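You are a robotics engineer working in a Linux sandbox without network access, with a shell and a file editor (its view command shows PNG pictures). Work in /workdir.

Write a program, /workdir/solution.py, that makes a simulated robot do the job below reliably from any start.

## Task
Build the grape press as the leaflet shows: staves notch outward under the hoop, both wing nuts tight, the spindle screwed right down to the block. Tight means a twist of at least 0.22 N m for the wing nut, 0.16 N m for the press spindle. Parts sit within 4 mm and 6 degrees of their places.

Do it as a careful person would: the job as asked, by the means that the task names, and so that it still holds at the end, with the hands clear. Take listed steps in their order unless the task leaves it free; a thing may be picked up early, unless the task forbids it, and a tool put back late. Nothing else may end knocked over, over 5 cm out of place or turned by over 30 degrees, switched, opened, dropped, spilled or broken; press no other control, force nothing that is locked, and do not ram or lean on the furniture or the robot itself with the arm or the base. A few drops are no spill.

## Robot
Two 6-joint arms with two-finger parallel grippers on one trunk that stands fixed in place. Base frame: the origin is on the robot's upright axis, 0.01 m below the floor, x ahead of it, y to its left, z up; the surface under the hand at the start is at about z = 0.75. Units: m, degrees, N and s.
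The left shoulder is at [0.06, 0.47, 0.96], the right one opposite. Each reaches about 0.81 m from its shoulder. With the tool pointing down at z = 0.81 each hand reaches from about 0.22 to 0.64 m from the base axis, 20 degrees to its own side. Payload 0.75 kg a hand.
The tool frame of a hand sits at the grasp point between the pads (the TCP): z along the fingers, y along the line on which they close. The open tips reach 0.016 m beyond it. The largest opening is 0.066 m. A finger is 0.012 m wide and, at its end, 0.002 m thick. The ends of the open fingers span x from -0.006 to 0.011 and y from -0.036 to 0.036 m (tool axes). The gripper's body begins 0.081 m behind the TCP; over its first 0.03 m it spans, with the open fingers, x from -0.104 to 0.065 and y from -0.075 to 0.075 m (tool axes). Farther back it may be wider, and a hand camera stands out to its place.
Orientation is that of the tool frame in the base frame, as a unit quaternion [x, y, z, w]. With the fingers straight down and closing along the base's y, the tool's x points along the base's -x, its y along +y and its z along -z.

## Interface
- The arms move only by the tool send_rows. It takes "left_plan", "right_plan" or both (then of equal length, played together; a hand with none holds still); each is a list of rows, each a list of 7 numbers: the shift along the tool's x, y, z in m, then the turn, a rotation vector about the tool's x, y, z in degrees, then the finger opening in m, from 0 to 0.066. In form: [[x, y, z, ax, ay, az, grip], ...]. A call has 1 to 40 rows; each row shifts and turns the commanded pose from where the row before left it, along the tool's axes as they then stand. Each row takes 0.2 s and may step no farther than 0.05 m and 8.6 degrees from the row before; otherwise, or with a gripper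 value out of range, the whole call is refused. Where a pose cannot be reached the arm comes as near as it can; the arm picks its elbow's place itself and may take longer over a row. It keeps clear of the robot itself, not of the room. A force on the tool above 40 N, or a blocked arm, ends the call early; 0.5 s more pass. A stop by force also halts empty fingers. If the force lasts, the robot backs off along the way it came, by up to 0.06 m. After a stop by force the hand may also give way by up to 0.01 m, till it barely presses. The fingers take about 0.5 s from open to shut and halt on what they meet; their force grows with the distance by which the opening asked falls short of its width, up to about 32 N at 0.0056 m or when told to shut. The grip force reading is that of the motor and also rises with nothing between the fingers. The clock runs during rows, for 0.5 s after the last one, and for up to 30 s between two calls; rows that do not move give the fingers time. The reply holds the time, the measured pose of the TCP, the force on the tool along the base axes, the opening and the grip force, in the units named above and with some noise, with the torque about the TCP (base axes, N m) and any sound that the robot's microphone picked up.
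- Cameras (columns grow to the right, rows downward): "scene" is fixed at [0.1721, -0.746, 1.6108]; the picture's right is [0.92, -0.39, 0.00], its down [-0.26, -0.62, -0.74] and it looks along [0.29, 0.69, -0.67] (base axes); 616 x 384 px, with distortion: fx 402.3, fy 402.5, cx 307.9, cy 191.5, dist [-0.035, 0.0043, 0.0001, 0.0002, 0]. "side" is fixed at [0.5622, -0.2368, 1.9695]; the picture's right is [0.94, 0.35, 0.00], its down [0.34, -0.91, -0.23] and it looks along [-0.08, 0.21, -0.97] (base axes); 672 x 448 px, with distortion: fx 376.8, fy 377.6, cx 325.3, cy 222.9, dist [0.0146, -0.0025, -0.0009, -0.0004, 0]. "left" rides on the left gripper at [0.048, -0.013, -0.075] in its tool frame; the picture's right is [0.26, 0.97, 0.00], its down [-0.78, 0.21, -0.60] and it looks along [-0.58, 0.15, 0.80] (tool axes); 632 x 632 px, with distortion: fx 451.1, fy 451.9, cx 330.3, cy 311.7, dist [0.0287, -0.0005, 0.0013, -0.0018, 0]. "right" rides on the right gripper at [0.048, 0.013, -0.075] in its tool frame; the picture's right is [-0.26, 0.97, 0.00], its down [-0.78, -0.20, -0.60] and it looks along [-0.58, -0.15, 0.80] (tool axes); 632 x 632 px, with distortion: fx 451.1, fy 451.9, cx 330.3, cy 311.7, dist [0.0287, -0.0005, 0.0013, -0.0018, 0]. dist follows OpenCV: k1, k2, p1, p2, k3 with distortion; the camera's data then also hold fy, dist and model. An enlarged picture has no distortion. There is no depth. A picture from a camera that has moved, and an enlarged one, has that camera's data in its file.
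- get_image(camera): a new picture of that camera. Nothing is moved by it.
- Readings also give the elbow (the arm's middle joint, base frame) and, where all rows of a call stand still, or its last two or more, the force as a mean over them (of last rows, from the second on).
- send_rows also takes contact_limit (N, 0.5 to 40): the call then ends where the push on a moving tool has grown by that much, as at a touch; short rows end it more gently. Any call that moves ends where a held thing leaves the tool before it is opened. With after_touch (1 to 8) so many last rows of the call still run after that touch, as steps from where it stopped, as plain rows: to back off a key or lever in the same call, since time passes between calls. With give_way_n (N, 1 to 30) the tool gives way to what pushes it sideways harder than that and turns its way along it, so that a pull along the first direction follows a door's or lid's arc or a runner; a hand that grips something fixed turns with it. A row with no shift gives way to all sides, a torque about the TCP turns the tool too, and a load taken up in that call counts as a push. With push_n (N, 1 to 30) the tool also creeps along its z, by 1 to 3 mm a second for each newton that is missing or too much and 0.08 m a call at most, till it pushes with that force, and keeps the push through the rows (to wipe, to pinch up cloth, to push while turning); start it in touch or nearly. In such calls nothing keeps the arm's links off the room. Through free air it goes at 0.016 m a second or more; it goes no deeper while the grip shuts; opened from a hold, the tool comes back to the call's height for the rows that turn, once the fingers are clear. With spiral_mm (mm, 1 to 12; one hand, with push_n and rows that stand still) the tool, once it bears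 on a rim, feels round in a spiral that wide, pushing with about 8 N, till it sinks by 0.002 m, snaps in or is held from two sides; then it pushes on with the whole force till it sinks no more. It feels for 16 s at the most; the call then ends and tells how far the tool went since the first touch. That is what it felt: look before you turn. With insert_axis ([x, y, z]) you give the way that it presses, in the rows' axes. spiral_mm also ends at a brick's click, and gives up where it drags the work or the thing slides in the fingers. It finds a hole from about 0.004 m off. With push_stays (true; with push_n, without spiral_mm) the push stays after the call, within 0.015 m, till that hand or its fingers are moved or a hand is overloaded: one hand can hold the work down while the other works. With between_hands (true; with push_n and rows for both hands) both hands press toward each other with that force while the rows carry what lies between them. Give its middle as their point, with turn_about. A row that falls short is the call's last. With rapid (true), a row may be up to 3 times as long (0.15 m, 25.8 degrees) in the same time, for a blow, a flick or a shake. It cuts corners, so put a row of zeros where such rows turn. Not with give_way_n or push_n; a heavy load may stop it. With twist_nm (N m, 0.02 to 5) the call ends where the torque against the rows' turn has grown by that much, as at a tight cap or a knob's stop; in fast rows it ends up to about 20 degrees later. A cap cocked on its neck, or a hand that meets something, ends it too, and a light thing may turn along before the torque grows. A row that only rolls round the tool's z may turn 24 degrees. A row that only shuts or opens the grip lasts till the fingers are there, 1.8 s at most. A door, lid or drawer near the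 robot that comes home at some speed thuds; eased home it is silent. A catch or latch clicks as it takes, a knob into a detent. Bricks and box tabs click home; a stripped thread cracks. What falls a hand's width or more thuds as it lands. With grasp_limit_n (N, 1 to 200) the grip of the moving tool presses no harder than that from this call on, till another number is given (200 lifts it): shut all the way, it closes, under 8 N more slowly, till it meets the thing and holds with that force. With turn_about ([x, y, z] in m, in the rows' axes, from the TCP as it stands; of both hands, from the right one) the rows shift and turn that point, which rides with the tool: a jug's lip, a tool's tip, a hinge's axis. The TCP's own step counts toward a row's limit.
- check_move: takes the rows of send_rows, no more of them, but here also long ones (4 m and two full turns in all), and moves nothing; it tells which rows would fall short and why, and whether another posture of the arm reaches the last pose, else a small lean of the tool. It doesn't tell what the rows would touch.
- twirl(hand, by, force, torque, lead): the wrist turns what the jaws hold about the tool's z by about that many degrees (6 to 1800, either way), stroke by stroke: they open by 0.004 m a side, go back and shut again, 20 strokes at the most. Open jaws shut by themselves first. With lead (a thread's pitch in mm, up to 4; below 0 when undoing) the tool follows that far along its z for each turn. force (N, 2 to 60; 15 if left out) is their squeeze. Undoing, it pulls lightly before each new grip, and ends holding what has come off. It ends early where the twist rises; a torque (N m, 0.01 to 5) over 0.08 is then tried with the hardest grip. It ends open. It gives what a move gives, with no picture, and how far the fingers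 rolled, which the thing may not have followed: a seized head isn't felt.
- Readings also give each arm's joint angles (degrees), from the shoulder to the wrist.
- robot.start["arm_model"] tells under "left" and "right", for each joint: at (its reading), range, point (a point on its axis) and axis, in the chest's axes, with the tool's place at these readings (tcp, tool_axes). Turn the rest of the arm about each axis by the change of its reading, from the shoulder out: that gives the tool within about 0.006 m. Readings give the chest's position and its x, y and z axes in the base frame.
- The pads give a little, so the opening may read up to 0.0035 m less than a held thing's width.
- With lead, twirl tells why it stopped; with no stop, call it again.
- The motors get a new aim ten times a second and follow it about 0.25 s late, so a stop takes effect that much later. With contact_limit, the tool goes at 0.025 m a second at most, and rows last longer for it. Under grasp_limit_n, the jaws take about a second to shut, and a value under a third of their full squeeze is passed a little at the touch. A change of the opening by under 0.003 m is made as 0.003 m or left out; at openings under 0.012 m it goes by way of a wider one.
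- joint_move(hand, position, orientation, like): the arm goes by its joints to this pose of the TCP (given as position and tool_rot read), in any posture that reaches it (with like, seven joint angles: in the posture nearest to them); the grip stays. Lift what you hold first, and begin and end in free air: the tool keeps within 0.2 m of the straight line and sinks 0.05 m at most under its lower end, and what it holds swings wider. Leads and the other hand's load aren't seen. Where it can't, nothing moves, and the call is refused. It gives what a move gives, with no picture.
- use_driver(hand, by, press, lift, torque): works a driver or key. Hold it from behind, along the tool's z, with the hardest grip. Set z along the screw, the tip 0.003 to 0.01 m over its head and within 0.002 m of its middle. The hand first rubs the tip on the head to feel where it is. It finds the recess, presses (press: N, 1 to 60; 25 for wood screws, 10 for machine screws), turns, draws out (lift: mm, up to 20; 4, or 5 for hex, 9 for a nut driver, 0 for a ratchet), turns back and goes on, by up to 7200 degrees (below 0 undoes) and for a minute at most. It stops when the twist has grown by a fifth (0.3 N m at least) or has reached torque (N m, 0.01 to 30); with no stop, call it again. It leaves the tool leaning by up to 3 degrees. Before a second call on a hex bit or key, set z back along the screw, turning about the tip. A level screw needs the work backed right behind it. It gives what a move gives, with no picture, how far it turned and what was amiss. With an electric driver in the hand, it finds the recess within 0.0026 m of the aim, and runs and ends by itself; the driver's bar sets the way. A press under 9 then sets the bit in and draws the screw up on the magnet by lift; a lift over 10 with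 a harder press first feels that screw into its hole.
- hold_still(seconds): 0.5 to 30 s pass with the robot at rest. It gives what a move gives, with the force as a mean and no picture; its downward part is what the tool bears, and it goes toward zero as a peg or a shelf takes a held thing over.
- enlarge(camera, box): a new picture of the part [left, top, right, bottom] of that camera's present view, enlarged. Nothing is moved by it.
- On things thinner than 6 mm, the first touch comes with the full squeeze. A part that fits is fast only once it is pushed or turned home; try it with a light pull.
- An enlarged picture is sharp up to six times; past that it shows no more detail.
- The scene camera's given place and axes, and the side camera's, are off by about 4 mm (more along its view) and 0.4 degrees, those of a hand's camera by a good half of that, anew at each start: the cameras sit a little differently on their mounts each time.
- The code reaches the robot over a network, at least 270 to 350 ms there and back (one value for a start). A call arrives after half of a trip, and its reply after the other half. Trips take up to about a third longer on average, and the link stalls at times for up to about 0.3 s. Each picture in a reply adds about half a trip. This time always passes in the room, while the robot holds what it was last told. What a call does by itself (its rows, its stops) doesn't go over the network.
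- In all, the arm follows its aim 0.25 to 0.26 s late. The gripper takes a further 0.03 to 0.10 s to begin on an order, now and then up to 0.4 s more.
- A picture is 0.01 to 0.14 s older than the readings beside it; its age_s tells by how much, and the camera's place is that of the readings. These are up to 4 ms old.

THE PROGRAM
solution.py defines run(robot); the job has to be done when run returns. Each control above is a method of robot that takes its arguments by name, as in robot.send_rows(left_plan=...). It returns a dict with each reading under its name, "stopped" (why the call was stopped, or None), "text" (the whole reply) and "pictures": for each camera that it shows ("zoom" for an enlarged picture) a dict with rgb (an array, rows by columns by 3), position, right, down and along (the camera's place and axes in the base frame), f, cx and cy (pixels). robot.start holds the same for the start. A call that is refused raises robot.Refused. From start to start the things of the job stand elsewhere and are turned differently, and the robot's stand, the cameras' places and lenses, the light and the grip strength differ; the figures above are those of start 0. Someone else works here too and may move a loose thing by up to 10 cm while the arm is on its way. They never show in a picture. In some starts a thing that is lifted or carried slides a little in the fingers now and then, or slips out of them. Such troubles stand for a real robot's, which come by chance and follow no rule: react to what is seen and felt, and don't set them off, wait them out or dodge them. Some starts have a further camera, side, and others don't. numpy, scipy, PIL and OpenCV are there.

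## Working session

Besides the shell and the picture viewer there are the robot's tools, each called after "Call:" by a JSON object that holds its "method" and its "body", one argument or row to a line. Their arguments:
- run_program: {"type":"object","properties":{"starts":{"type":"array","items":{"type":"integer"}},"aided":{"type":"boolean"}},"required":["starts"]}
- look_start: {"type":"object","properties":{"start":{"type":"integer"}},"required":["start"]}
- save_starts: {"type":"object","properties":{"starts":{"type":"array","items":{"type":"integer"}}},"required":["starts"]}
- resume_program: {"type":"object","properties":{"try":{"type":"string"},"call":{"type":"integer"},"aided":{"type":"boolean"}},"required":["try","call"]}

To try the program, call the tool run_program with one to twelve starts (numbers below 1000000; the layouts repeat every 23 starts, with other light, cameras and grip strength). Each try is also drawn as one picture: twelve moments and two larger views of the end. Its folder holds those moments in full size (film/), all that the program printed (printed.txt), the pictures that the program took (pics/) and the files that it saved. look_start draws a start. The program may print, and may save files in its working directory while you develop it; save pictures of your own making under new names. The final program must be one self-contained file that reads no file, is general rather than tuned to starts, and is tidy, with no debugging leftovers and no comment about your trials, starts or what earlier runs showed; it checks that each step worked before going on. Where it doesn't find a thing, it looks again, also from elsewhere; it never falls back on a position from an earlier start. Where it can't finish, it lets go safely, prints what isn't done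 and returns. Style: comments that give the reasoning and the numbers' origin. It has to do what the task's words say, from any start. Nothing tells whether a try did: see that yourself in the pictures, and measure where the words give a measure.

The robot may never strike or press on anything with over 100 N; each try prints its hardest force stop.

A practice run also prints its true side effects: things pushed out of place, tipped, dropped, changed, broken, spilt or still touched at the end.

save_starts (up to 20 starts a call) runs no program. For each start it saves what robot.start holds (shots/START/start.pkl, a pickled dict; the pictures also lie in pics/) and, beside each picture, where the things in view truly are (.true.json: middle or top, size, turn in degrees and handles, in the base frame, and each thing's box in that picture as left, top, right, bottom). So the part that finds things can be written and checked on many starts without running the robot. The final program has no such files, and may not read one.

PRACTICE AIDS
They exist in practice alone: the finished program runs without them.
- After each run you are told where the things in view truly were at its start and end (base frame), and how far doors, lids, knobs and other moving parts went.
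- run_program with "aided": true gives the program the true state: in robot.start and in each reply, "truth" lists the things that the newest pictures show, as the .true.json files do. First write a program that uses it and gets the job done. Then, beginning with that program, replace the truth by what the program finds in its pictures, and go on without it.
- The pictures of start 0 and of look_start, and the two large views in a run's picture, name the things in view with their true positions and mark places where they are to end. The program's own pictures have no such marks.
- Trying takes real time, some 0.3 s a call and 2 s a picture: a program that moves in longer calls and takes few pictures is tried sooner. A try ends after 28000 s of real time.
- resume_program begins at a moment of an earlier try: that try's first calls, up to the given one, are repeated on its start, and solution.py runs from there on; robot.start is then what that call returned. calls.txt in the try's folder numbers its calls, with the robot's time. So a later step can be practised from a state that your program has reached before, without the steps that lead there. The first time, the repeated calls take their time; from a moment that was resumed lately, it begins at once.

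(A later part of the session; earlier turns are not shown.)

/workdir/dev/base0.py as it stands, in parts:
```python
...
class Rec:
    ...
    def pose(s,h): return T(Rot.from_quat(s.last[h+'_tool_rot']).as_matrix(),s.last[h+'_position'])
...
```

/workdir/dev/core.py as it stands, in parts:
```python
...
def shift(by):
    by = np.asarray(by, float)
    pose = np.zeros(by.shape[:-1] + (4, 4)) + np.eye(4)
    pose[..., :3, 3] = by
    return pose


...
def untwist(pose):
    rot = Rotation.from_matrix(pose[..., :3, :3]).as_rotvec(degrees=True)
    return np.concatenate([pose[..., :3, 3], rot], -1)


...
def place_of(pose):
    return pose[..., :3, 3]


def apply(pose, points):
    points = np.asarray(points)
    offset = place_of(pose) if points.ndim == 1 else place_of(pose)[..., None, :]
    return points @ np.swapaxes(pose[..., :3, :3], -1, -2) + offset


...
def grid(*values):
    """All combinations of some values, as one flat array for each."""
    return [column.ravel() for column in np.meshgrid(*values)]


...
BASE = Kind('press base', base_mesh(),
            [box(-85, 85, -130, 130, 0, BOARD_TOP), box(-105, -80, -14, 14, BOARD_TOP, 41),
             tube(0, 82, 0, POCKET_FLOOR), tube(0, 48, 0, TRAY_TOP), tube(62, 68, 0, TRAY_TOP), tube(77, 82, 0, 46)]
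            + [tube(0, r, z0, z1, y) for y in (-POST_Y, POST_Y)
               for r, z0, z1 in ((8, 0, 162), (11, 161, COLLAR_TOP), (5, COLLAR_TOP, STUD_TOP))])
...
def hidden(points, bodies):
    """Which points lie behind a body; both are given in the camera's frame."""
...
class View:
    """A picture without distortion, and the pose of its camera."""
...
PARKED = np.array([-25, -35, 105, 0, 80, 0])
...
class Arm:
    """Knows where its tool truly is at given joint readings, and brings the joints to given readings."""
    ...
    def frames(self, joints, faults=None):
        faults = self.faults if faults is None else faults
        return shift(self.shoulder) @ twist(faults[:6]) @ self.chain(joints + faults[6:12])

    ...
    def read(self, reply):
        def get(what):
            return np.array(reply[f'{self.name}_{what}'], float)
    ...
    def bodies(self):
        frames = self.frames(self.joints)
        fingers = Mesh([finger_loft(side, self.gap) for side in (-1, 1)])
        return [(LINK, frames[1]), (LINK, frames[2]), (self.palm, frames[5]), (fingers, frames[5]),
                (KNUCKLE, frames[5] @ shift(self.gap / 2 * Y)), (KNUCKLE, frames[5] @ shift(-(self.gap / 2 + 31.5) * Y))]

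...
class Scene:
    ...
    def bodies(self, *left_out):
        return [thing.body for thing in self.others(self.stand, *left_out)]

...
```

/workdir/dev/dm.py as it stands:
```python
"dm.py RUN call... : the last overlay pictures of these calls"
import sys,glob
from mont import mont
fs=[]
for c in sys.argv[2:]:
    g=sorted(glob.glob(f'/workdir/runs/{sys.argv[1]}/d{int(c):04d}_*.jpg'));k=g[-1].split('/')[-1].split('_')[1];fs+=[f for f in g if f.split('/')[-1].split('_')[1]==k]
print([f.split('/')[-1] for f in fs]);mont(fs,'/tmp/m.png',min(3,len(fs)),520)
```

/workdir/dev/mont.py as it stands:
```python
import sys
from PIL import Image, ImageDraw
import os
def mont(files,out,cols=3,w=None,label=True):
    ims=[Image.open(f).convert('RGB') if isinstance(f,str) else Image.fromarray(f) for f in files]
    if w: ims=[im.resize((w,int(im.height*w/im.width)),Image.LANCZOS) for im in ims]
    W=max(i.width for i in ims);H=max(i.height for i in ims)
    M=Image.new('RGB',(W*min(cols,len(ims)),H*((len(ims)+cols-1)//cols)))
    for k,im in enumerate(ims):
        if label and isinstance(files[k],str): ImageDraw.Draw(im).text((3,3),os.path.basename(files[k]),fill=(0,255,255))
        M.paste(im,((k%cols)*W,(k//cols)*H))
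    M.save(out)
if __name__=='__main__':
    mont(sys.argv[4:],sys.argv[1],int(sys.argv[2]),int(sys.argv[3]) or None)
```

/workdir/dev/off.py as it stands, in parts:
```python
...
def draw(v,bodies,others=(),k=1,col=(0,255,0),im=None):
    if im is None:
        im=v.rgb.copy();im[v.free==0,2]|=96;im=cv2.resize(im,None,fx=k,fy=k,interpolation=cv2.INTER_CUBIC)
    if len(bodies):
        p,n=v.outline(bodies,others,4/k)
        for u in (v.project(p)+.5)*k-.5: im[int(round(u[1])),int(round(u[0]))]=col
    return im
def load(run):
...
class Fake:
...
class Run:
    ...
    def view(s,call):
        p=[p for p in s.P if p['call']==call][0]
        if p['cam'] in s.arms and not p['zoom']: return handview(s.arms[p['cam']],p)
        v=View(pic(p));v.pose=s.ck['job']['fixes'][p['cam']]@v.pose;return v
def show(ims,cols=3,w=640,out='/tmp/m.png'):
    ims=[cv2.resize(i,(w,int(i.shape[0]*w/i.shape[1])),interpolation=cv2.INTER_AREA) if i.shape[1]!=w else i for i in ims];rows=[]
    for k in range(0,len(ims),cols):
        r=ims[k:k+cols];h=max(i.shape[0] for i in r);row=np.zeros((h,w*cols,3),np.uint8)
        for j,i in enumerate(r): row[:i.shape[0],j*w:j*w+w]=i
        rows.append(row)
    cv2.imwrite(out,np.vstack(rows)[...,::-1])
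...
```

```bash
cd /workdir && for r in runs/06[12]_*; do echo $r $(grep -E "likeliest press base" $r/trace.txt | wc -l); grep CALIB $r/trace.txt | sed -E 's/ +/ /g; s/.*CALIB//' | cut -c1-130; done; dev/py dm.py 062_start73 429 440 457
```

```text
runs/061_start50 2
 left 9 [2.1 1.9 2.1 2.6 2.2 2.2 0.8 2.5 1.8] [-1.7 2.9 3.9 -0.1 -0. 0.6 -0.2 -0.1 0.1 2.2 -0.3 1.9 -0.8 -0.3 -0.3 -0.2 0.1 0. ]
 right 9 [2.6 1.6 2.1 1. 2.6 2.7 2. 1.6 0.9] [ 6. 1.9 4.4 -0.1 -0. 0.3 0.1 -0.3 0.4 -0.6 1. -0.2 2.5 -2.1 -0.5 -0.2 -0. -0. ]
runs/061_start62 2
 left 9 [2.4 2.4 1.5 0.9 1.3 1.1 1.3 1.7 0.9] [-2.3 -1.5 1. -0.2 0.1 0.7 -0.3 0. -0.2 3.7 -1.8 -0.1 0.6 2.2 -1.1 -0.3 -0. -0. ]
 right 9 [0.6 0.8 1.2 0.9 1.5 1.4 1. 1.2 1.7] [ 0.9 -3.7 1. 0. 0.2 -0.4 -0.2 -0.3 0.2 1. -0.7 0.3 -1.1 -1.5 -2.8 0.2 0.2 0.1]
runs/061_start63 2
 left 9 [0.8 1.9 0.7 0.8 1.2 1.9 0.7 1.1 1.3] [-0. -2.1 0.4 0.1 -0.1 -0.1 0. 0.1 -0. -0.7 2. -2.4 0.2 -2.2 -3.2 -0.3 0. 0. ]
 right 9 [0.8 1.9 0.9 5.2 1.8 1.2 1.3 2.2 2.4] [-9.1 -1.1 -1.2 -0. 0.6 -0.3 -0.2 -0.6 -0.4 1.3 0.2 -4.3 1.3 0.6 -1.2 0.1 0. -0.1]
runs/061_start64 2
 left 9 [1.7 1.1 0.7 1.5 3.5 1. 2.3 3.2 1.6] [-4.2 -4.9 6.6 0.1 -0.3 -0.6 0.3 0.5 -0.3 -3.1 0.5 0.8 0.5 0.5 -2.8 -0. 0. -0. ]
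 right 9 [1.4 2.5 1.3 2.8 2. 1.7 0.9 2.4 4.1] [-2. -4.4 6.2 0.1 -0.2 -0.3 -0.1 -0.1 0.5 1.8 -0.5 -4.7 -0.7 -0.6 -2.3 -0.1 0. -0. ]
runs/061_start65 2
 left 9 [1. 1.2 1.8 1.1 1.2 1.6 1.5 7.2 1.8] [11.1 3. -1.3 0.5 -0.2 -1.1 0.5 0.1 0.1 -4.4 1.1 1.3 0.4 -0.6 -2.5 -0.2 -0.2 -0.1]
 right 9 [1.6 1.8 2.8 0.7 1.4 1.4 2.1 2. 1.2] [ 1.3 7.4 -2.3 -0.1 -0.1 0.3 0.1 0.2 -0.3 -2. -0.3 0.7 -0. -2.2 4.9 0. 0. 0. ]
runs/061_start67 2
 left 9 [1.8 1.2 0.8 1.5 1.8 0.7 1.5 1.3 1.3] [-1. -0.8 -3.8 -0.1 0.1 0.4 -0.2 -0.1 -0.1 1.8 0.1 -2. 1. 1.5 -2. -0.2 -0.1 -0. ]
 right 9 [1.1 2.5 1. 2. 1.4 1.3 1.1 2. 1.8] [-4.9 0.1 -3.8 -0.1 -0. 0.4 0.2 0.1 -0.4 -1.9 -0.7 -1.1 4.1 -0.5 -0.9 -0.2 0.2 0.1]
runs/061_start68 2
 left 9 [1.6 0.9 1.5 1.6 0.8 1.1 1.2 1.7 2.9] [-2.1 -2.7 0.4 0.1 0.2 -0.1 0. -0.2 0.1 -1.5 -0.2 0.9 0.2 0.3 -1.5 0.2 0.2 0.1]
 right 9 [1.2 1.2 1.2 2. 1.7 0.8 1.1 1.7 2.4] [ 7.3 -4.5 -1. 0.3 -0.2 -0.8 -0.3 0.1 -0.2 4.1 2. -4. 2.3 -1. 2.5 -0. 0.1 -0. ]
runs/062_start69 2
 left 9 [1.8 1.5 1.7 1.6 1.7 3.5 2.5 2.2 3.3] [ 7.1 1. -10.4 0.1 -0.3 -0.1 0. 0.3 -0. -1.1 3.2 -0.3 -0.7 -0.4 -1.1 0.1 0.1 0.1]
 right 9 [1.1 1.7 2.1 1.1 4.7 1. 1.5 1.8 1.2] [ 3. 4.2 -9.6 -0.1 -0.3 0.2 0.1 0.2 0.2 -0.7 1.3 3.3 3.9 1.1 -0.6 -0.3 -0.2 -0.2]
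runs/062_start70 2
 left 9 [0.8 3. 1.5 1.9 1.6 1.2 1.4 1.3 5.3] [ 1.6 -11.7 -4.2 0.5 -0.7 -1. 0.4 0.6 -0. -5.2 1.1 6.9 0.1 -2.9 2.7 0.1 0.1 -0. ]
 right 9 [1. 5.1 1.2 2.4 1.1 1.8 1.5 1.2 6.8] [-3. -2.6 -4.3 -0.3 0.2 0.7 0.3 -0.1 -0.2 -3.6 0.1 0.5 3.2 -3.9 -4.9 0.2 -0.1 -0.1]
runs/062_start71 2
 left 9 [2. 1.3 1.2 1.8 1.2 0.8 0.8 2. 1.9] [ 3.5 -7.9 -2.9 0.1 -0.1 -0.6 0.3 0. -0. -2.6 0.8 -1.6 -0.8 1.5 -0.3 -0. -0. 0. ]
 right 9 [1. 1.8 1.9 2.3 1.8 1.7 1. 1.6 1.8] [ 2.2 -3. -1. -0.2 0.2 0.2 0.1 -0.4 0.4 -1.2 0.2 3.7 3.5 -0.4 -1.5 0. -0.2 -0.1]
runs/062_start72 2
 left 9 [2. 2.2 2.8 1.8 1. 1.8 3.5 1.8 1.1] [ 8.2 0.7 6.9 0. -0.1 -0.2 0.1 -0.1 0.7 -1.3 1.8 0.8 -0.6 -0.3 -6.6 0. 0.1 0.1]
 right 9 [2.5 1.8 1.9 2.4 1.7 1.2 1.6 1.7 0.9] [ 1.2 2.4 4.6 -0.1 0. 0.2 0.1 -0.1 0. -0.8 -0.1 1.8 1.8 0.5 -5. -0.4 -0. -0. ]
runs/062_start73 8
 left 9 [1.1 1.3 0.5 1.6 1.8 1. 1. 1.7 0.8] [30. 41.3 -1.7 -0.2 -0. -2.7 1.2 -0. 0. 2.2 -0.2 1.7 -0.1 -0.8 -1.9 -0. 0. 0. ]
 right 9 [1.8 2.7 1.3 2.3 3.9 1.3 1.2 2.3 1.8] [-39.1 42.6 -0.5 -0.1 -0.1 -3. -1.3 -0. 0.2 -0.6 1.1 -0.2 1.6 1.8 1.8 0. -0.2 -0.2]
runs/062_start74 2
 left 9 [1.1 1.2 2.1 0.9 1.8 1.3 1.1 0.6 0.9] [ 0.7 -1.4 4.5 -0.1 -0.7 0.1 -0.1 0.8 -0.4 1.3 0.2 1.3 -0.6 -0.2 0.3 -0.2 0. 0. ]
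 right 9 [1.2 3.1 0.9 1.4 2.2 1.1 1.2 1.6 2. ] [-3.8 -3.8 4.9 -0. -0.3 -0.4 -0.2 0.4 -0.3 1.1 -0.2 0.7 0.3 -1.7 -2.7 -0.2 0.1 0.1]
runs/062_start75 2
 left 9 [2.9 2.1 1.9 1.7 3.4 0.8 1.6 1.5 3.4] [12.4 -2.1 -9.5 -0.1 0.2 0.4 -0.2 -0.2 -0. 0.9 3.5 -1.3 -0. -1.5 1.7 -0.1 0. 0.1]
 right 9 [1.3 1.2 2. 2.9 2.1 2. 0.9 0.9 2.1] [-1.8 1.9 -8.9 -0.3 -0.3 1.2 0.6 -0.1 0.4 -5.5 -1.8 0.5 1.8 4.2 3.6 0.2 -0. -0. ]
['d0429_085_check_hold0.jpg', 'd0429_085_check_hold1.jpg', 'd0440_089_check_hold0.jpg', 'd0440_089_check_hold1.jpg', 'd0457_093_check_hold0.jpg', 'd0457_093_check_hold1.jpg']
```

View /tmp/m.png

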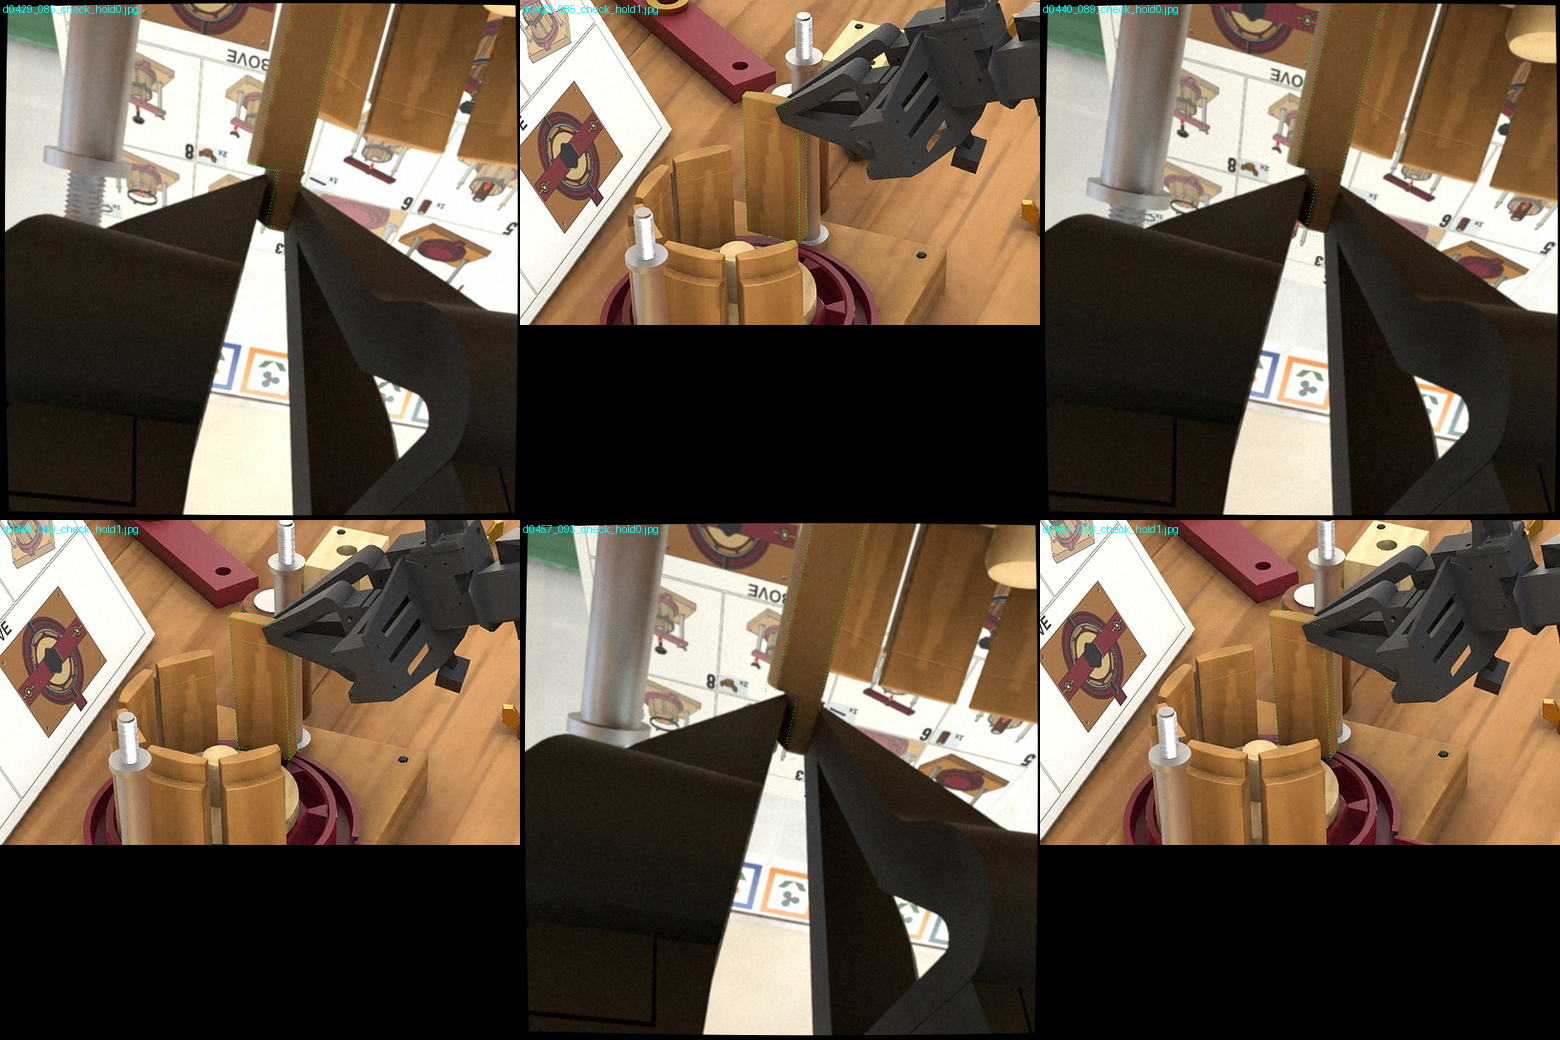

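```bash
cd /workdir && cat > dev/t1.py <<'E'
from off import *
r=Run('062_start73');print([(p['call'],p['cam'],p['zoom']) for p in r.P[:10]])
print([t for t in r.truth if 'base' in t['name']],untwist(r.base),untwist(r.ck['job']['fixes']['scene']))
ims=[]
for p in r.P[:9]:
    if p['cam']=='scene':
        v=r.view(p['call']);ims.append(draw(v,[(BASE.mesh,r.base)]))
show(ims,2,800)
E
timeout 100 dev/py t1.py
```

```text
[(5, 'scene', False), (6, 'scene', True), (8, 'left', False), (11, 'scene', True), (13, 'right', False), (16, 'scene', True), (18, 'left', False), (21, 'scene', True), (22, 'scene', True), (24, 'left', False)]
[] [489.29   9.67 745.59   0.     0.    -7.26] [-2.   20.17 -5.08 -0.02  0.01 -2.55]
```

View /tmp/m.png

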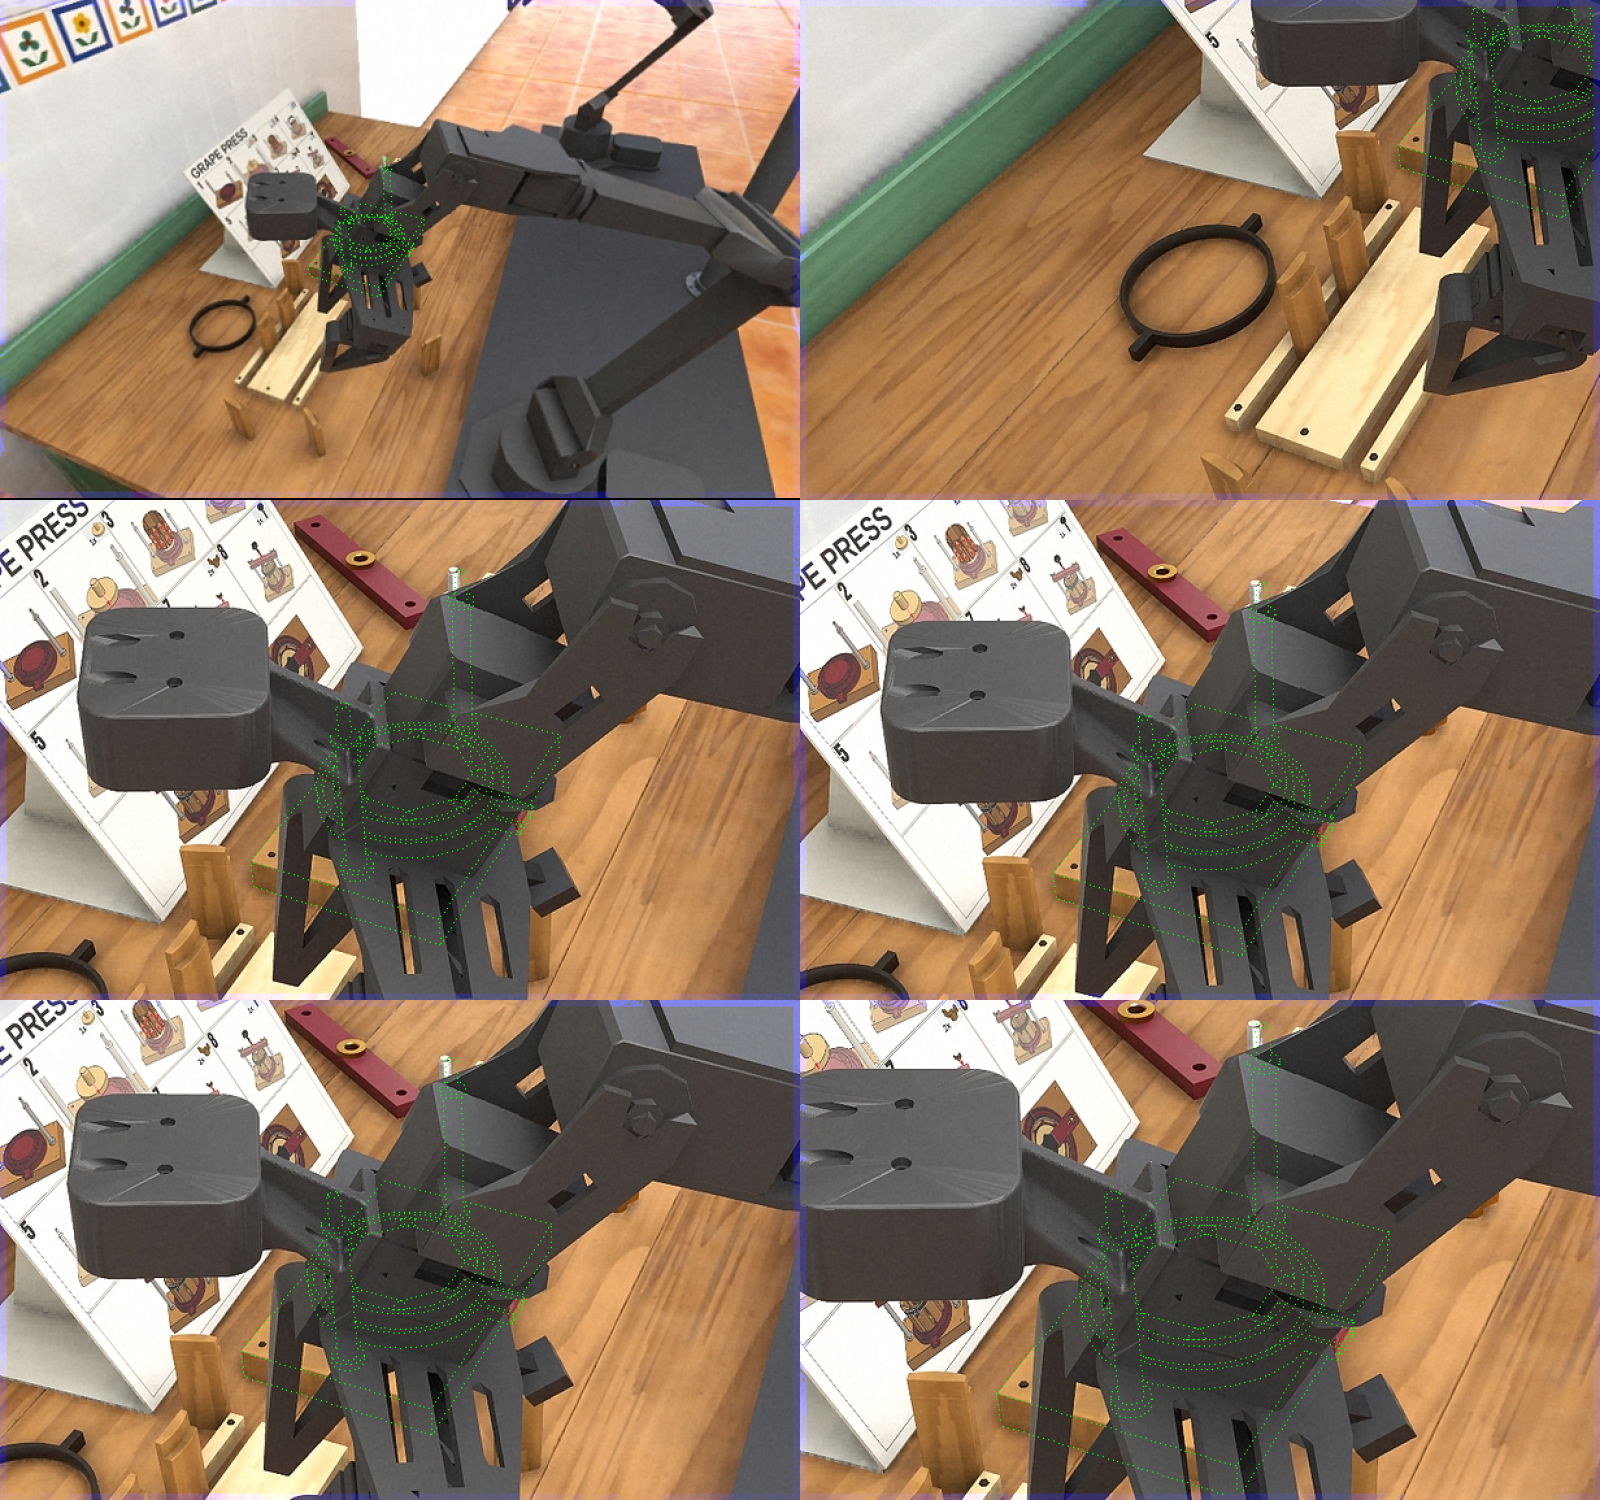

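```bash
cd /workdir && cat > dev/t1.py <<'E'
from off import *
import collections
C=[]
for f in sorted(glob.glob('/workdir/shots/*/start.pkl'),key=lambda f:int(f.split('/')[-2])):
    st=pickle.load(open(f,'rb'));n=int(f.split('/')[-2])
    P=st['pictures'];C.append((n,{c:{k:np.array(v) for k,v in P[c].items() if k in('position','right','down','along','f','cx','cy')} for c in P if c in('scene','side')}))
pickle.dump(C,open('/tmp/cams.pkl','wb'))
S=np.array([c['scene']['position'] for n,c in C])*1000
print(len(C),sum('side' in c for n,c in C))
for sel in S[:,1]>300,S[:,1]<-300,abs(S[:,1])<=300: print(sel.sum(),np.percentile(S[sel],[0,10,50,90,100],axis=0).T if sel.any() else '')
S=np.array([c['side']['position'] for n,c in C if 'side' in c])*1000;print(np.percentile(S,[0,10,50,90,100],axis=0).T)
st=pickle.load(open('/workdir/shots/0/start.pkl','rb'));a=Arm(Fake(st),'left');print(place_of(a.frames(PARKED)))
print([j['range'] for j in st['arm_model']['left']['joints']] if 'joints' in st['arm_model']['left'] else st['arm_model']['left'].keys())
E
timeout 100 dev/py t1.py; grep -n PARKED src/*.py dev/x1.py | cut -c1-140
```

```text
120 120
63 [[-637.5  -266.98   59.2   663.46  887.4 ]
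 [ 387.    518.2   813.5  1159.72 1341.4 ]
 [1460.   1525.86 1814.1  2092.96 2271.6 ]]
57 [[ -496.1   -212.88   183.3    654.82   863.6 ]
 [-1617.   -1245.04  -832.5   -677.28  -500.6 ]
 [ 1414.7   1507.08  1658.9   2181.3   2339.2 ]]
0 
[[-409.5     9.5   182.1   594.32  716.9 ]
 [-934.4  -317.14  -84.75  174.25  804.6 ]
 [1609.9  1941.75 2020.5  2294.98 2337.  ]]
[[  60.    470.    960.  ]
 [  60.    470.    960.  ]
 [ -51.74  417.89 1239.9 ]
 [ 118.59  497.32 1308.31]
 [ 203.75  537.03 1342.51]
 [ 294.25  579.23 1169.56]]
dict_keys(['at', 'range', 'point', 'axis', 'slides', 'tcp', 'tool_axes'])
src/p3_arm.py:51:PARKED = np.array([-25, -35, 105, 0, 80, 0])
src/p4_plan.py:172:        return np.concatenate([up[1:], sweep([up[-1], PARKED, down[-1]], arm), down[-2::-1]])
src/p5_find.py:41:            if abs(arm.joints - PARKED).max() > 8:
src/p5_find.py:42:                self.drive(arm, arm.frames(PARKED)[5])
src/p5_find.py:43:                arm.jump(PARKED)
src/p5_find.py:71:            arm.travel(sweep([arm.joints, PARKED], arm))
src/p5_find.py:72:            arm.jump(PARKED)
src/p6_job.py:196:        self.inspect(arm, thing, PARKED)
```

```bash
cd /workdir && cat > dev/t1.py <<'E'
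from off import *
C=pickle.load(open('/tmp/cams.pkl','rb'))
st=pickle.load(open('/workdir/shots/0/start.pkl','rb'));A=[Arm(Fake(st),h) for h in('left','right')]
print(st['arm_model']['left']['range'])
cands=[PARKED,PARKED+[100,0,0,0,0,0],PARKED+[-45,0,0,0,0,0],np.array([-25,-55,135,0,70,0]),np.array([75,-55,135,0,70,0])]
for c in cands: print(place_of(A[0].frames(c))[2:].round().tolist())
R=[]
for n,c in C:
    T=json.load(open(glob.glob(f'/workdir/shots/{n}/pics/*side.true.json')[0]));T=T if isinstance(T,list) else T.get('things',T)
    b=[t for t in T if 'base' in t['name']]
    if not b: continue
    m=np.array(b[0].get('centre') or b[0].get('top'))*1000;m[2]=745
    pts=m+np.array(grid(np.linspace(-85,85,5),np.linspace(-130,130,7),[30,150])).T
    row=[]
    for cam in('scene','side'):
        p=c[cam];pose=shift(1000*p['position']);pose[:3,:3]=np.c_[p['right'],p['down'],p['along']];I=inv(pose)
        h=[]
        for a in A:
            hh=[]
            for q in cands:
                a.joints=q;hh.append(hidden(apply(I,pts),[(me,I@po) for me,po in a.bodies()]).mean())
            h.append(hh)
        row.append(h)
    R.append(row)
R=np.array(R);print(R.shape)
for cam in 0,1:
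    for sel in [0],[1],[2],[3],[4],[0,1],[0,1,2],[0,1,3,4],[0,4]:
        x=R[:,cam][:,:,sel].min(2).sum(1);print(cam,sel,[(x>t).sum() for t in(.05,.3,.6)])
E
timeout 200 dev/py t1.py
```

```text
[[-175.0, 175.0], [-104.0, 70.0], [0.0, 0.0], [2.0, 178.0], [-175.0, 175.0], [-105.0, 126.0], [-175.0, 175.0]]
[[-52.0, 418.0, 1240.0], [119.0, 497.0, 1308.0], [204.0, 537.0, 1343.0], [294.0, 579.0, 1170.0]]
[[28.0, 589.0, 1240.0], [77.0, 408.0, 1308.0], [101.0, 317.0, 1343.0], [127.0, 220.0, 1170.0]]
[[18.0, 354.0, 1240.0], [82.0, 531.0, 1308.0], [114.0, 619.0, 1343.0], [148.0, 713.0, 1170.0]]
[[-132.0, 381.0, 1181.0], [47.0, 464.0, 1216.0], [136.0, 505.0, 1233.0], [226.0, 548.0, 1060.0]]
[[5.0, 674.0, 1181.0], [56.0, 484.0, 1216.0], [82.0, 389.0, 1233.0], [108.0, 293.0, 1060.0]]
(0,)Traceback (most recent call last):
  File "/workdir/dev/t1.py", line 28, in <module>
    x=R[:,cam][:,:,sel].min(2).sum(1);print(cam,sel,[(x>t).sum() for t in(.05,.3,.6)])
      ~^^^^^^^
IndexError: too many indices for array: array is 1-dimensional, but 2 were indexed
```

```bash
cd /workdir && python3 -c "
import json,glob
T=json.load(open(glob.glob('shots/0/pics/*side.true.json')[0]));print(str(T)[:600]);print({t['name'] for t in (T if isinstance(T,list) else T['things'])})"; grep -n "base" dev/plantest.py | head -5
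```

```text
{'time_s': 0.0, 'things': [{'name': 'oak stave', 'centre': [0.621, 0.494, 0.797], 'size': [0.014, 0.035, 0.095], 'yaw': -146.0, 'tilt': 0, 'foot_top_z': [0.75, 0.845], 'box': [410, 98, 423, 122]}, {'name': 'oak stave', 'centre': [0.477, 0.391, 0.797], 'size': [0.014, 0.035, 0.095], 'yaw': 177.0, 'tilt': 0, 'foot_top_z': [0.75, 0.845], 'box': [363, 112, 372, 134]}, {'name': 'oak stave', 'centre': [0.474, 0.326, 0.797], 'size': [0.014, 0.035, 0.095], 'yaw': 177.0, 'tilt': 0, 'foot_top_z': [0.75, 0.845], 'box': [355, 128, 364, 150]}, {'name': 'oak stave', 'centre': [0.386, 0.227, 0.797], 'size': 
{'press spindle', 'wing nut', 'iron hoop', 'press beam', 'pressing plate', 'pressing block', 'oak stave'}
28:        s.out.append(f"{thing.kind.name.split()[-1][:2]}{a.name[0].upper()}{width:.0f}{'>%d'%(c.target[0,3]/10) if not c.final else '='+str(round(heading((inv(s.scene.base.pose)@c.target)[:3,0])/45)%8) if thing.kind is STAVE else ''}"+(f'~{sw}' if sw else '')+(f'[e{q[2]:.0f}]' if q[2]<50 else '')+(f'[E{r[2]:.0f}]' if r[2]<50 else '')+(f'[b{b:.1f}]' if b>3.7 else ''))
52:    j=Dry(n,int(sys.argv[2]));t=time.time();sc=j.scene;P=sc.base.pose;w=sys.argv[1];j.fall='oak stave pressing block'*('F' in w)
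```

```bash
cd /workdir && sed -n 1,60p dev/plantest.py | cut -c1-220
```

```text
"dry run of the planner: plantest.py what seed layouts...   (what: letters of psHbBnS; F = each stave falls once)"
from off import *
def middle_of(k,p): d=apply(p,k.mesh.corners);return (d.min(0)+d.max(0))/2
Arm.travel=Arm.follow=Arm.settle=lambda *a,**k:True
class Dry(Builder):
    def __init__(s,n,seed):
        s.rng=rng=np.random.default_rng([n,seed]);L=pickle.load(open('layouts.pkl','rb'))[n%23];M=pickle.load(open('stands.pkl','rb'))[n];st=pickle.load(open('/workdir/shots/0/start.pkl','rb'))
        s.arms=[Arm(Fake(st),h) for h in('left','right')];P=M@L['press'];s.scene=sc=Scene(s.arms,Thing(BASE,P));s.out=[];s.fall=0
        for a in s.arms:
            a.joints=PARKED+0.
            if seed: a.faults[:12]=rng.normal(size=12)*[1,1,1,.1,.1,.2,.4,.5,.5,2,2,2]
        sc.things+=[Thing(RACK,P@shift([0,310,0])),Thing(HOLDER,P@shift([55,-345,0]))]
        for t in L['things']:
            if t['name'] in('leaflet','copper coil'): continue
            k=KINDS[t['name']];c=np.r_[apply(M,np.array(t['centre'])*1000)[:2],sc.table];t['yaw']+=heading(M[:3,0])
            if k is not SPINDLE: sc.things.append(Thing(k,shift(c)@yaw(t['yaw']+(90 if k in(HOOP,BEAM) else 0))))
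            elif t['centre'][2]*1000-sc.table>30: sc.things.append(Thing(k,P@shift([55,-345,0])))
            else:
                ps=[shift(c-middle_of(k,p)*[1,1,0])@p for p in yaw(rng.uniform(0,360,60))@k.rests[0]]
                sc.things.append(Thing(k,max(ps,key=lambda p:min(0,room(apply(p,k.dots)[None],sc.things).min()))))
        ls=[Thing(LEAFLET,P@shift([x,y,0])) for x in(190,205,225) for y in(-50,0,-100,-75,-25)]
        sc.things.append(max(ls,key=lambda l:min(8,min(room(apply(t.pose,t.kind.dots)[None],[l]).min() for t in sc.things))))
    def inspect(s,arm,thing,near):
        if next(s.scene.viewpoints(arm,thing.body,near),None) is None: s.out.append('NOVIEW')
    def take(s,thing,c):
        a=c.arm;sw=round(heading((c.start@inv(thing.pose))[:3,0]));width=c.width;a.joints=q=a.solve(c.start@c.grasp);a.held,a.in_hand,a.gap=thing,inv(c.grasp),width;r=a.solve(c.target@c.grasp)
        w=s.scene.way_in(a);b=a.burden(w[-1] if w else q,thing.kind.kg)
        s.out.append(f"{thing.kind.name.split()[-1][:2]}{a.name[0].upper()}{width:.0f}{'>%d'%(c.target[0,3]/10) if not c.final else '='+str(round(heading((inv(s.scene.base.pose)@c.target)[:3,0])/45)%8) if thing.kind is S
        if s.fall and thing.kind.name in s.fall and not hasattr(thing,'fell'):
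            thing.fell=1;a.held=None;k=thing.kind
            for _ in range(200):
                i=s.rng.integers(1,len(k.rests));p=shift(np.r_[thing.middle[:2]+s.rng.normal(size=2)*30,s.scene.table])@yaw(s.rng.uniform(0,360))@k.rests[i]
                for h in (0,18):
                    g=room(apply(above(p,h),k.dots)[None],s.scene.others(thing)).min()
                    if -.5<g<(1 if h else 99): thing.pose=above(p,h);s.out.append(f'FELL{i}');raise Lost(thing)
    def find_again(s,*a): pass
    def shove(s,t):
        a,o,T,p=s.scene.plan_shove(t);s.out.append(f'SHOVE{(place_of(p)-place_of(t.pose))[:2].round()}');t.pose=p;raise Lost(t)
    def set_down(s,arm,spot): s.put(arm,spot,0);arm.held=None
    def put(s,arm,seat,depth): arm.held.pose=seat;arm.joints=arm.solve(seat@inv(arm.in_hand));return True
    def start_nut(s,arm,seat):
        s.put(arm,seat,0);s.out.append(f'sw{s.swings(arm,arm.held,yaw(WAYS[0],place_of(seat))@arm.tool,6)[0]}');return True
    def release(s,arm,*a): arm.held=None
    def leave(s,arm,fall=0): arm.held.pose=above(arm.held.pose,-fall);arm.held=None
    def screw_down(s,th):
        arm=st=None;A=[]
        for i in range(5):
            arm,st,a=s.best_stroke(th,arm,st,False);th.pose=th.pose@yaw(-a);A.append(a)
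        s.out.append(f'turn{np.mean(A):.0f}')
if __name__=='__main__':
  for n in [int(a) for a in sys.argv[3:]] or range(23):
    j=Dry(n,int(sys.argv[2]));t=time.time();sc=j.scene;P=sc.base.pose;w=sys.argv[1];j.fall='oak stave pressing block'*('F' in w)
    done={PLATE:[P@shift(TRAY_TOP*Z)],STAVE:j.upright(36*Z,45)@shift(STAVE_RADIUS*X),HOOP:[P@shift(117*Z)],BLOCK:[P@shift(65.4*Z)],BEAM:[P@shift(COLLAR_TOP*Z)],NUT:P@shift([[0,105,181.3],[0,-105,181.3]]),SPINDLE:[]}
    for c,f,k in zip('psHbBnS',(j.lay_plate,j.stand_staves,j.slip_on_hoop,j.stand_block,j.lay_beam,j.screw_on_nuts,j.screw_in_spindle),done):
        try:
            if c in w: f();continue
        except Trouble as e:
            j.out.append(f'**{str(e)[:16]}**')
            for a in j.arms: a.held=None
        for th,p in zip([x for x in sc.things if x.kind is k],done[k]): th.pose=th.seat=p
```

```bash
cd /workdir && python3 - <<'E'
s=open('dev/t1.py').read()
i=s.index("    T=json");j=s.index("    pts=")
s=s[:i]+"    try: m=place_of(pickle.load(open('stands.pkl','rb'))[n]@pickle.load(open('layouts.pkl','rb'))[n%23]['press'])\n    except Exception: continue\n"+s[j:]
open('dev/t1.py','w').write(s)
E
timeout 200 dev/py t1.py | tail -19
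```

```text
(120, 2, 2, 5)
0 [0] [np.int64(42), np.int64(29), np.int64(12)]
0 [1] [np.int64(7), np.int64(4), np.int64(0)]
0 [2] [np.int64(10), np.int64(7), np.int64(3)]
0 [3] [np.int64(14), np.int64(3), np.int64(0)]
0 [4] [np.int64(2), np.int64(1), np.int64(0)]
0 [0, 1] [np.int64(4), np.int64(2), np.int64(0)]
0 [0, 1, 2] [np.int64(4), np.int64(2), np.int64(0)]
0 [0, 1, 3, 4] [np.int64(2), np.int64(1), np.int64(0)]
0 [0, 4] [np.int64(2), np.int64(1), np.int64(0)]
1 [0] [np.int64(1), np.int64(1), np.int64(1)]
1 [1] [np.int64(2), np.int64(0), np.int64(0)]
1 [2] [np.int64(0), np.int64(0), np.int64(0)]
1 [3] [np.int64(0), np.int64(0), np.int64(0)]
1 [4] [np.int64(0), np.int64(0), np.int64(0)]
1 [0, 1] [np.int64(0), np.int64(0), np.int64(0)]
1 [0, 1, 2] [np.int64(0), np.int64(0), np.int64(0)]
1 [0, 1, 3, 4] [np.int64(0), np.int64(0), np.int64(0)]
1 [0, 4] [np.int64(0), np.int64(0), np.int64(0)]
```

```bash
cd /workdir && python3 - <<'E'
s=open('dev/t1.py').read()
i=s.index("cands=");j=s.index("\n",i)
s=s[:i]+"cands=[PARKED]+[np.array([w,-55,135,0,70,0]) for w in (-60,-25,0,30,55,75)]+[np.array([55,-55,125,0,80,0])]"+s[j:]
s=s[:s.index("for cam in 0,1:")]+"""for cam in 0,1:
    for k in range(len(cands)):
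        x=R[:,cam,:,k].sum(1);print(cam,cands[k],[int((x[:,0]>t).sum()) for t in(.05,.3,.6)],x[:,1].mean().round(3))
"""
s=s.replace("hh.append(hidden(apply(I,pts),[(me,I@po) for me,po in a.bodies()]).mean())","hh.append([hidden(apply(I,u),[(me,I@po) for me,po in a.bodies()]).mean() for u in (pts,m*[0,1,1]+np.array(grid(np.linspace(280,750,6),np.linspace(-520,520,14),[20])).T)])")
open('dev/t1.py','w').write(s)
E
timeout 300 dev/py t1.py | tail -26
```

```text
[[-175.0, 175.0], [-104.0, 70.0], [0.0, 0.0], [2.0, 178.0], [-175.0, 175.0], [-105.0, 126.0], [-175.0, 175.0]]
[[-52.0, 418.0, 1240.0], [119.0, 497.0, 1308.0], [204.0, 537.0, 1343.0], [294.0, 579.0, 1170.0]]
[[-46.0, 287.0, 1181.0], [53.0, 457.0, 1216.0], [102.0, 543.0, 1233.0], [152.0, 629.0, 1060.0]]
[[-132.0, 381.0, 1181.0], [47.0, 464.0, 1216.0], [136.0, 505.0, 1233.0], [226.0, 548.0, 1060.0]]
[[-152.0, 470.0, 1181.0], [45.0, 470.0, 1216.0], [144.0, 470.0, 1233.0], [244.0, 470.0, 1060.0]]
[[-123.0, 576.0, 1181.0], [47.0, 477.0, 1216.0], [133.0, 428.0, 1233.0], [219.0, 378.0, 1060.0]]
[[-61.0, 643.0, 1181.0], [52.0, 482.0, 1216.0], [108.0, 401.0, 1233.0], [165.0, 320.0, 1060.0]]
[[5.0, 674.0, 1181.0], [56.0, 484.0, 1216.0], [82.0, 389.0, 1233.0], [108.0, 293.0, 1060.0]]
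[[-61.0, 643.0, 1181.0], [46.0, 489.0, 1249.0], [100.0, 412.0, 1283.0], [158.0, 331.0, 1111.0]]
(120, 2, 2, 8, 2)
0 [-25 -35 105   0  80   0] [42, 29, 12] 0.146
0 [-60 -55 135   0  70   0] [4, 1, 0] 0.026
0 [-25 -55 135   0  70   0] [14, 3, 0] 0.055
0 [  0 -55 135   0  70   0] [21, 6, 0] 0.06
0 [ 30 -55 135   0  70   0] [20, 4, 0] 0.05
0 [ 55 -55 135   0  70   0] [8, 2, 0] 0.028
0 [ 75 -55 135   0  70   0] [2, 1, 0] 0.016
0 [ 55 -55 125   0  80   0] [9, 2, 1] 0.032
1 [-25 -35 105   0  80   0] [1, 1, 1] 0.01
1 [-60 -55 135   0  70   0] [0, 0, 0] 0.002
1 [-25 -55 135   0  70   0] [0, 0, 0] 0.005
1 [  0 -55 135   0  70   0] [1, 0, 0] 0.011
1 [ 30 -55 135   0  70   0] [1, 0, 0] 0.014
1 [ 55 -55 135   0  70   0] [1, 0, 0] 0.007
1 [ 75 -55 135   0  70   0] [0, 0, 0] 0.002
1 [ 55 -55 125   0  80   0] [2, 1, 0] 0.007
```

```bash
cd /workdir && cat > dev/t2.py <<'E'
from off import *
ims=[]
for n in list(range(0,23))+[73]:
    st=pickle.load(open(f'/workdir/shots/{n}/start.pkl','rb'));v=View(st['pictures']['side']);B=[]
    for h in 'left','right':
        a=Arm(Fake(st),h);a.joints=np.array([-65,-55,135,0,70,0.]);B+=a.bodies()
    ims.append(draw(v,B))
show(ims,5,380)
E
timeout 300 dev/py t2.py
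```

```text
(no output)
```

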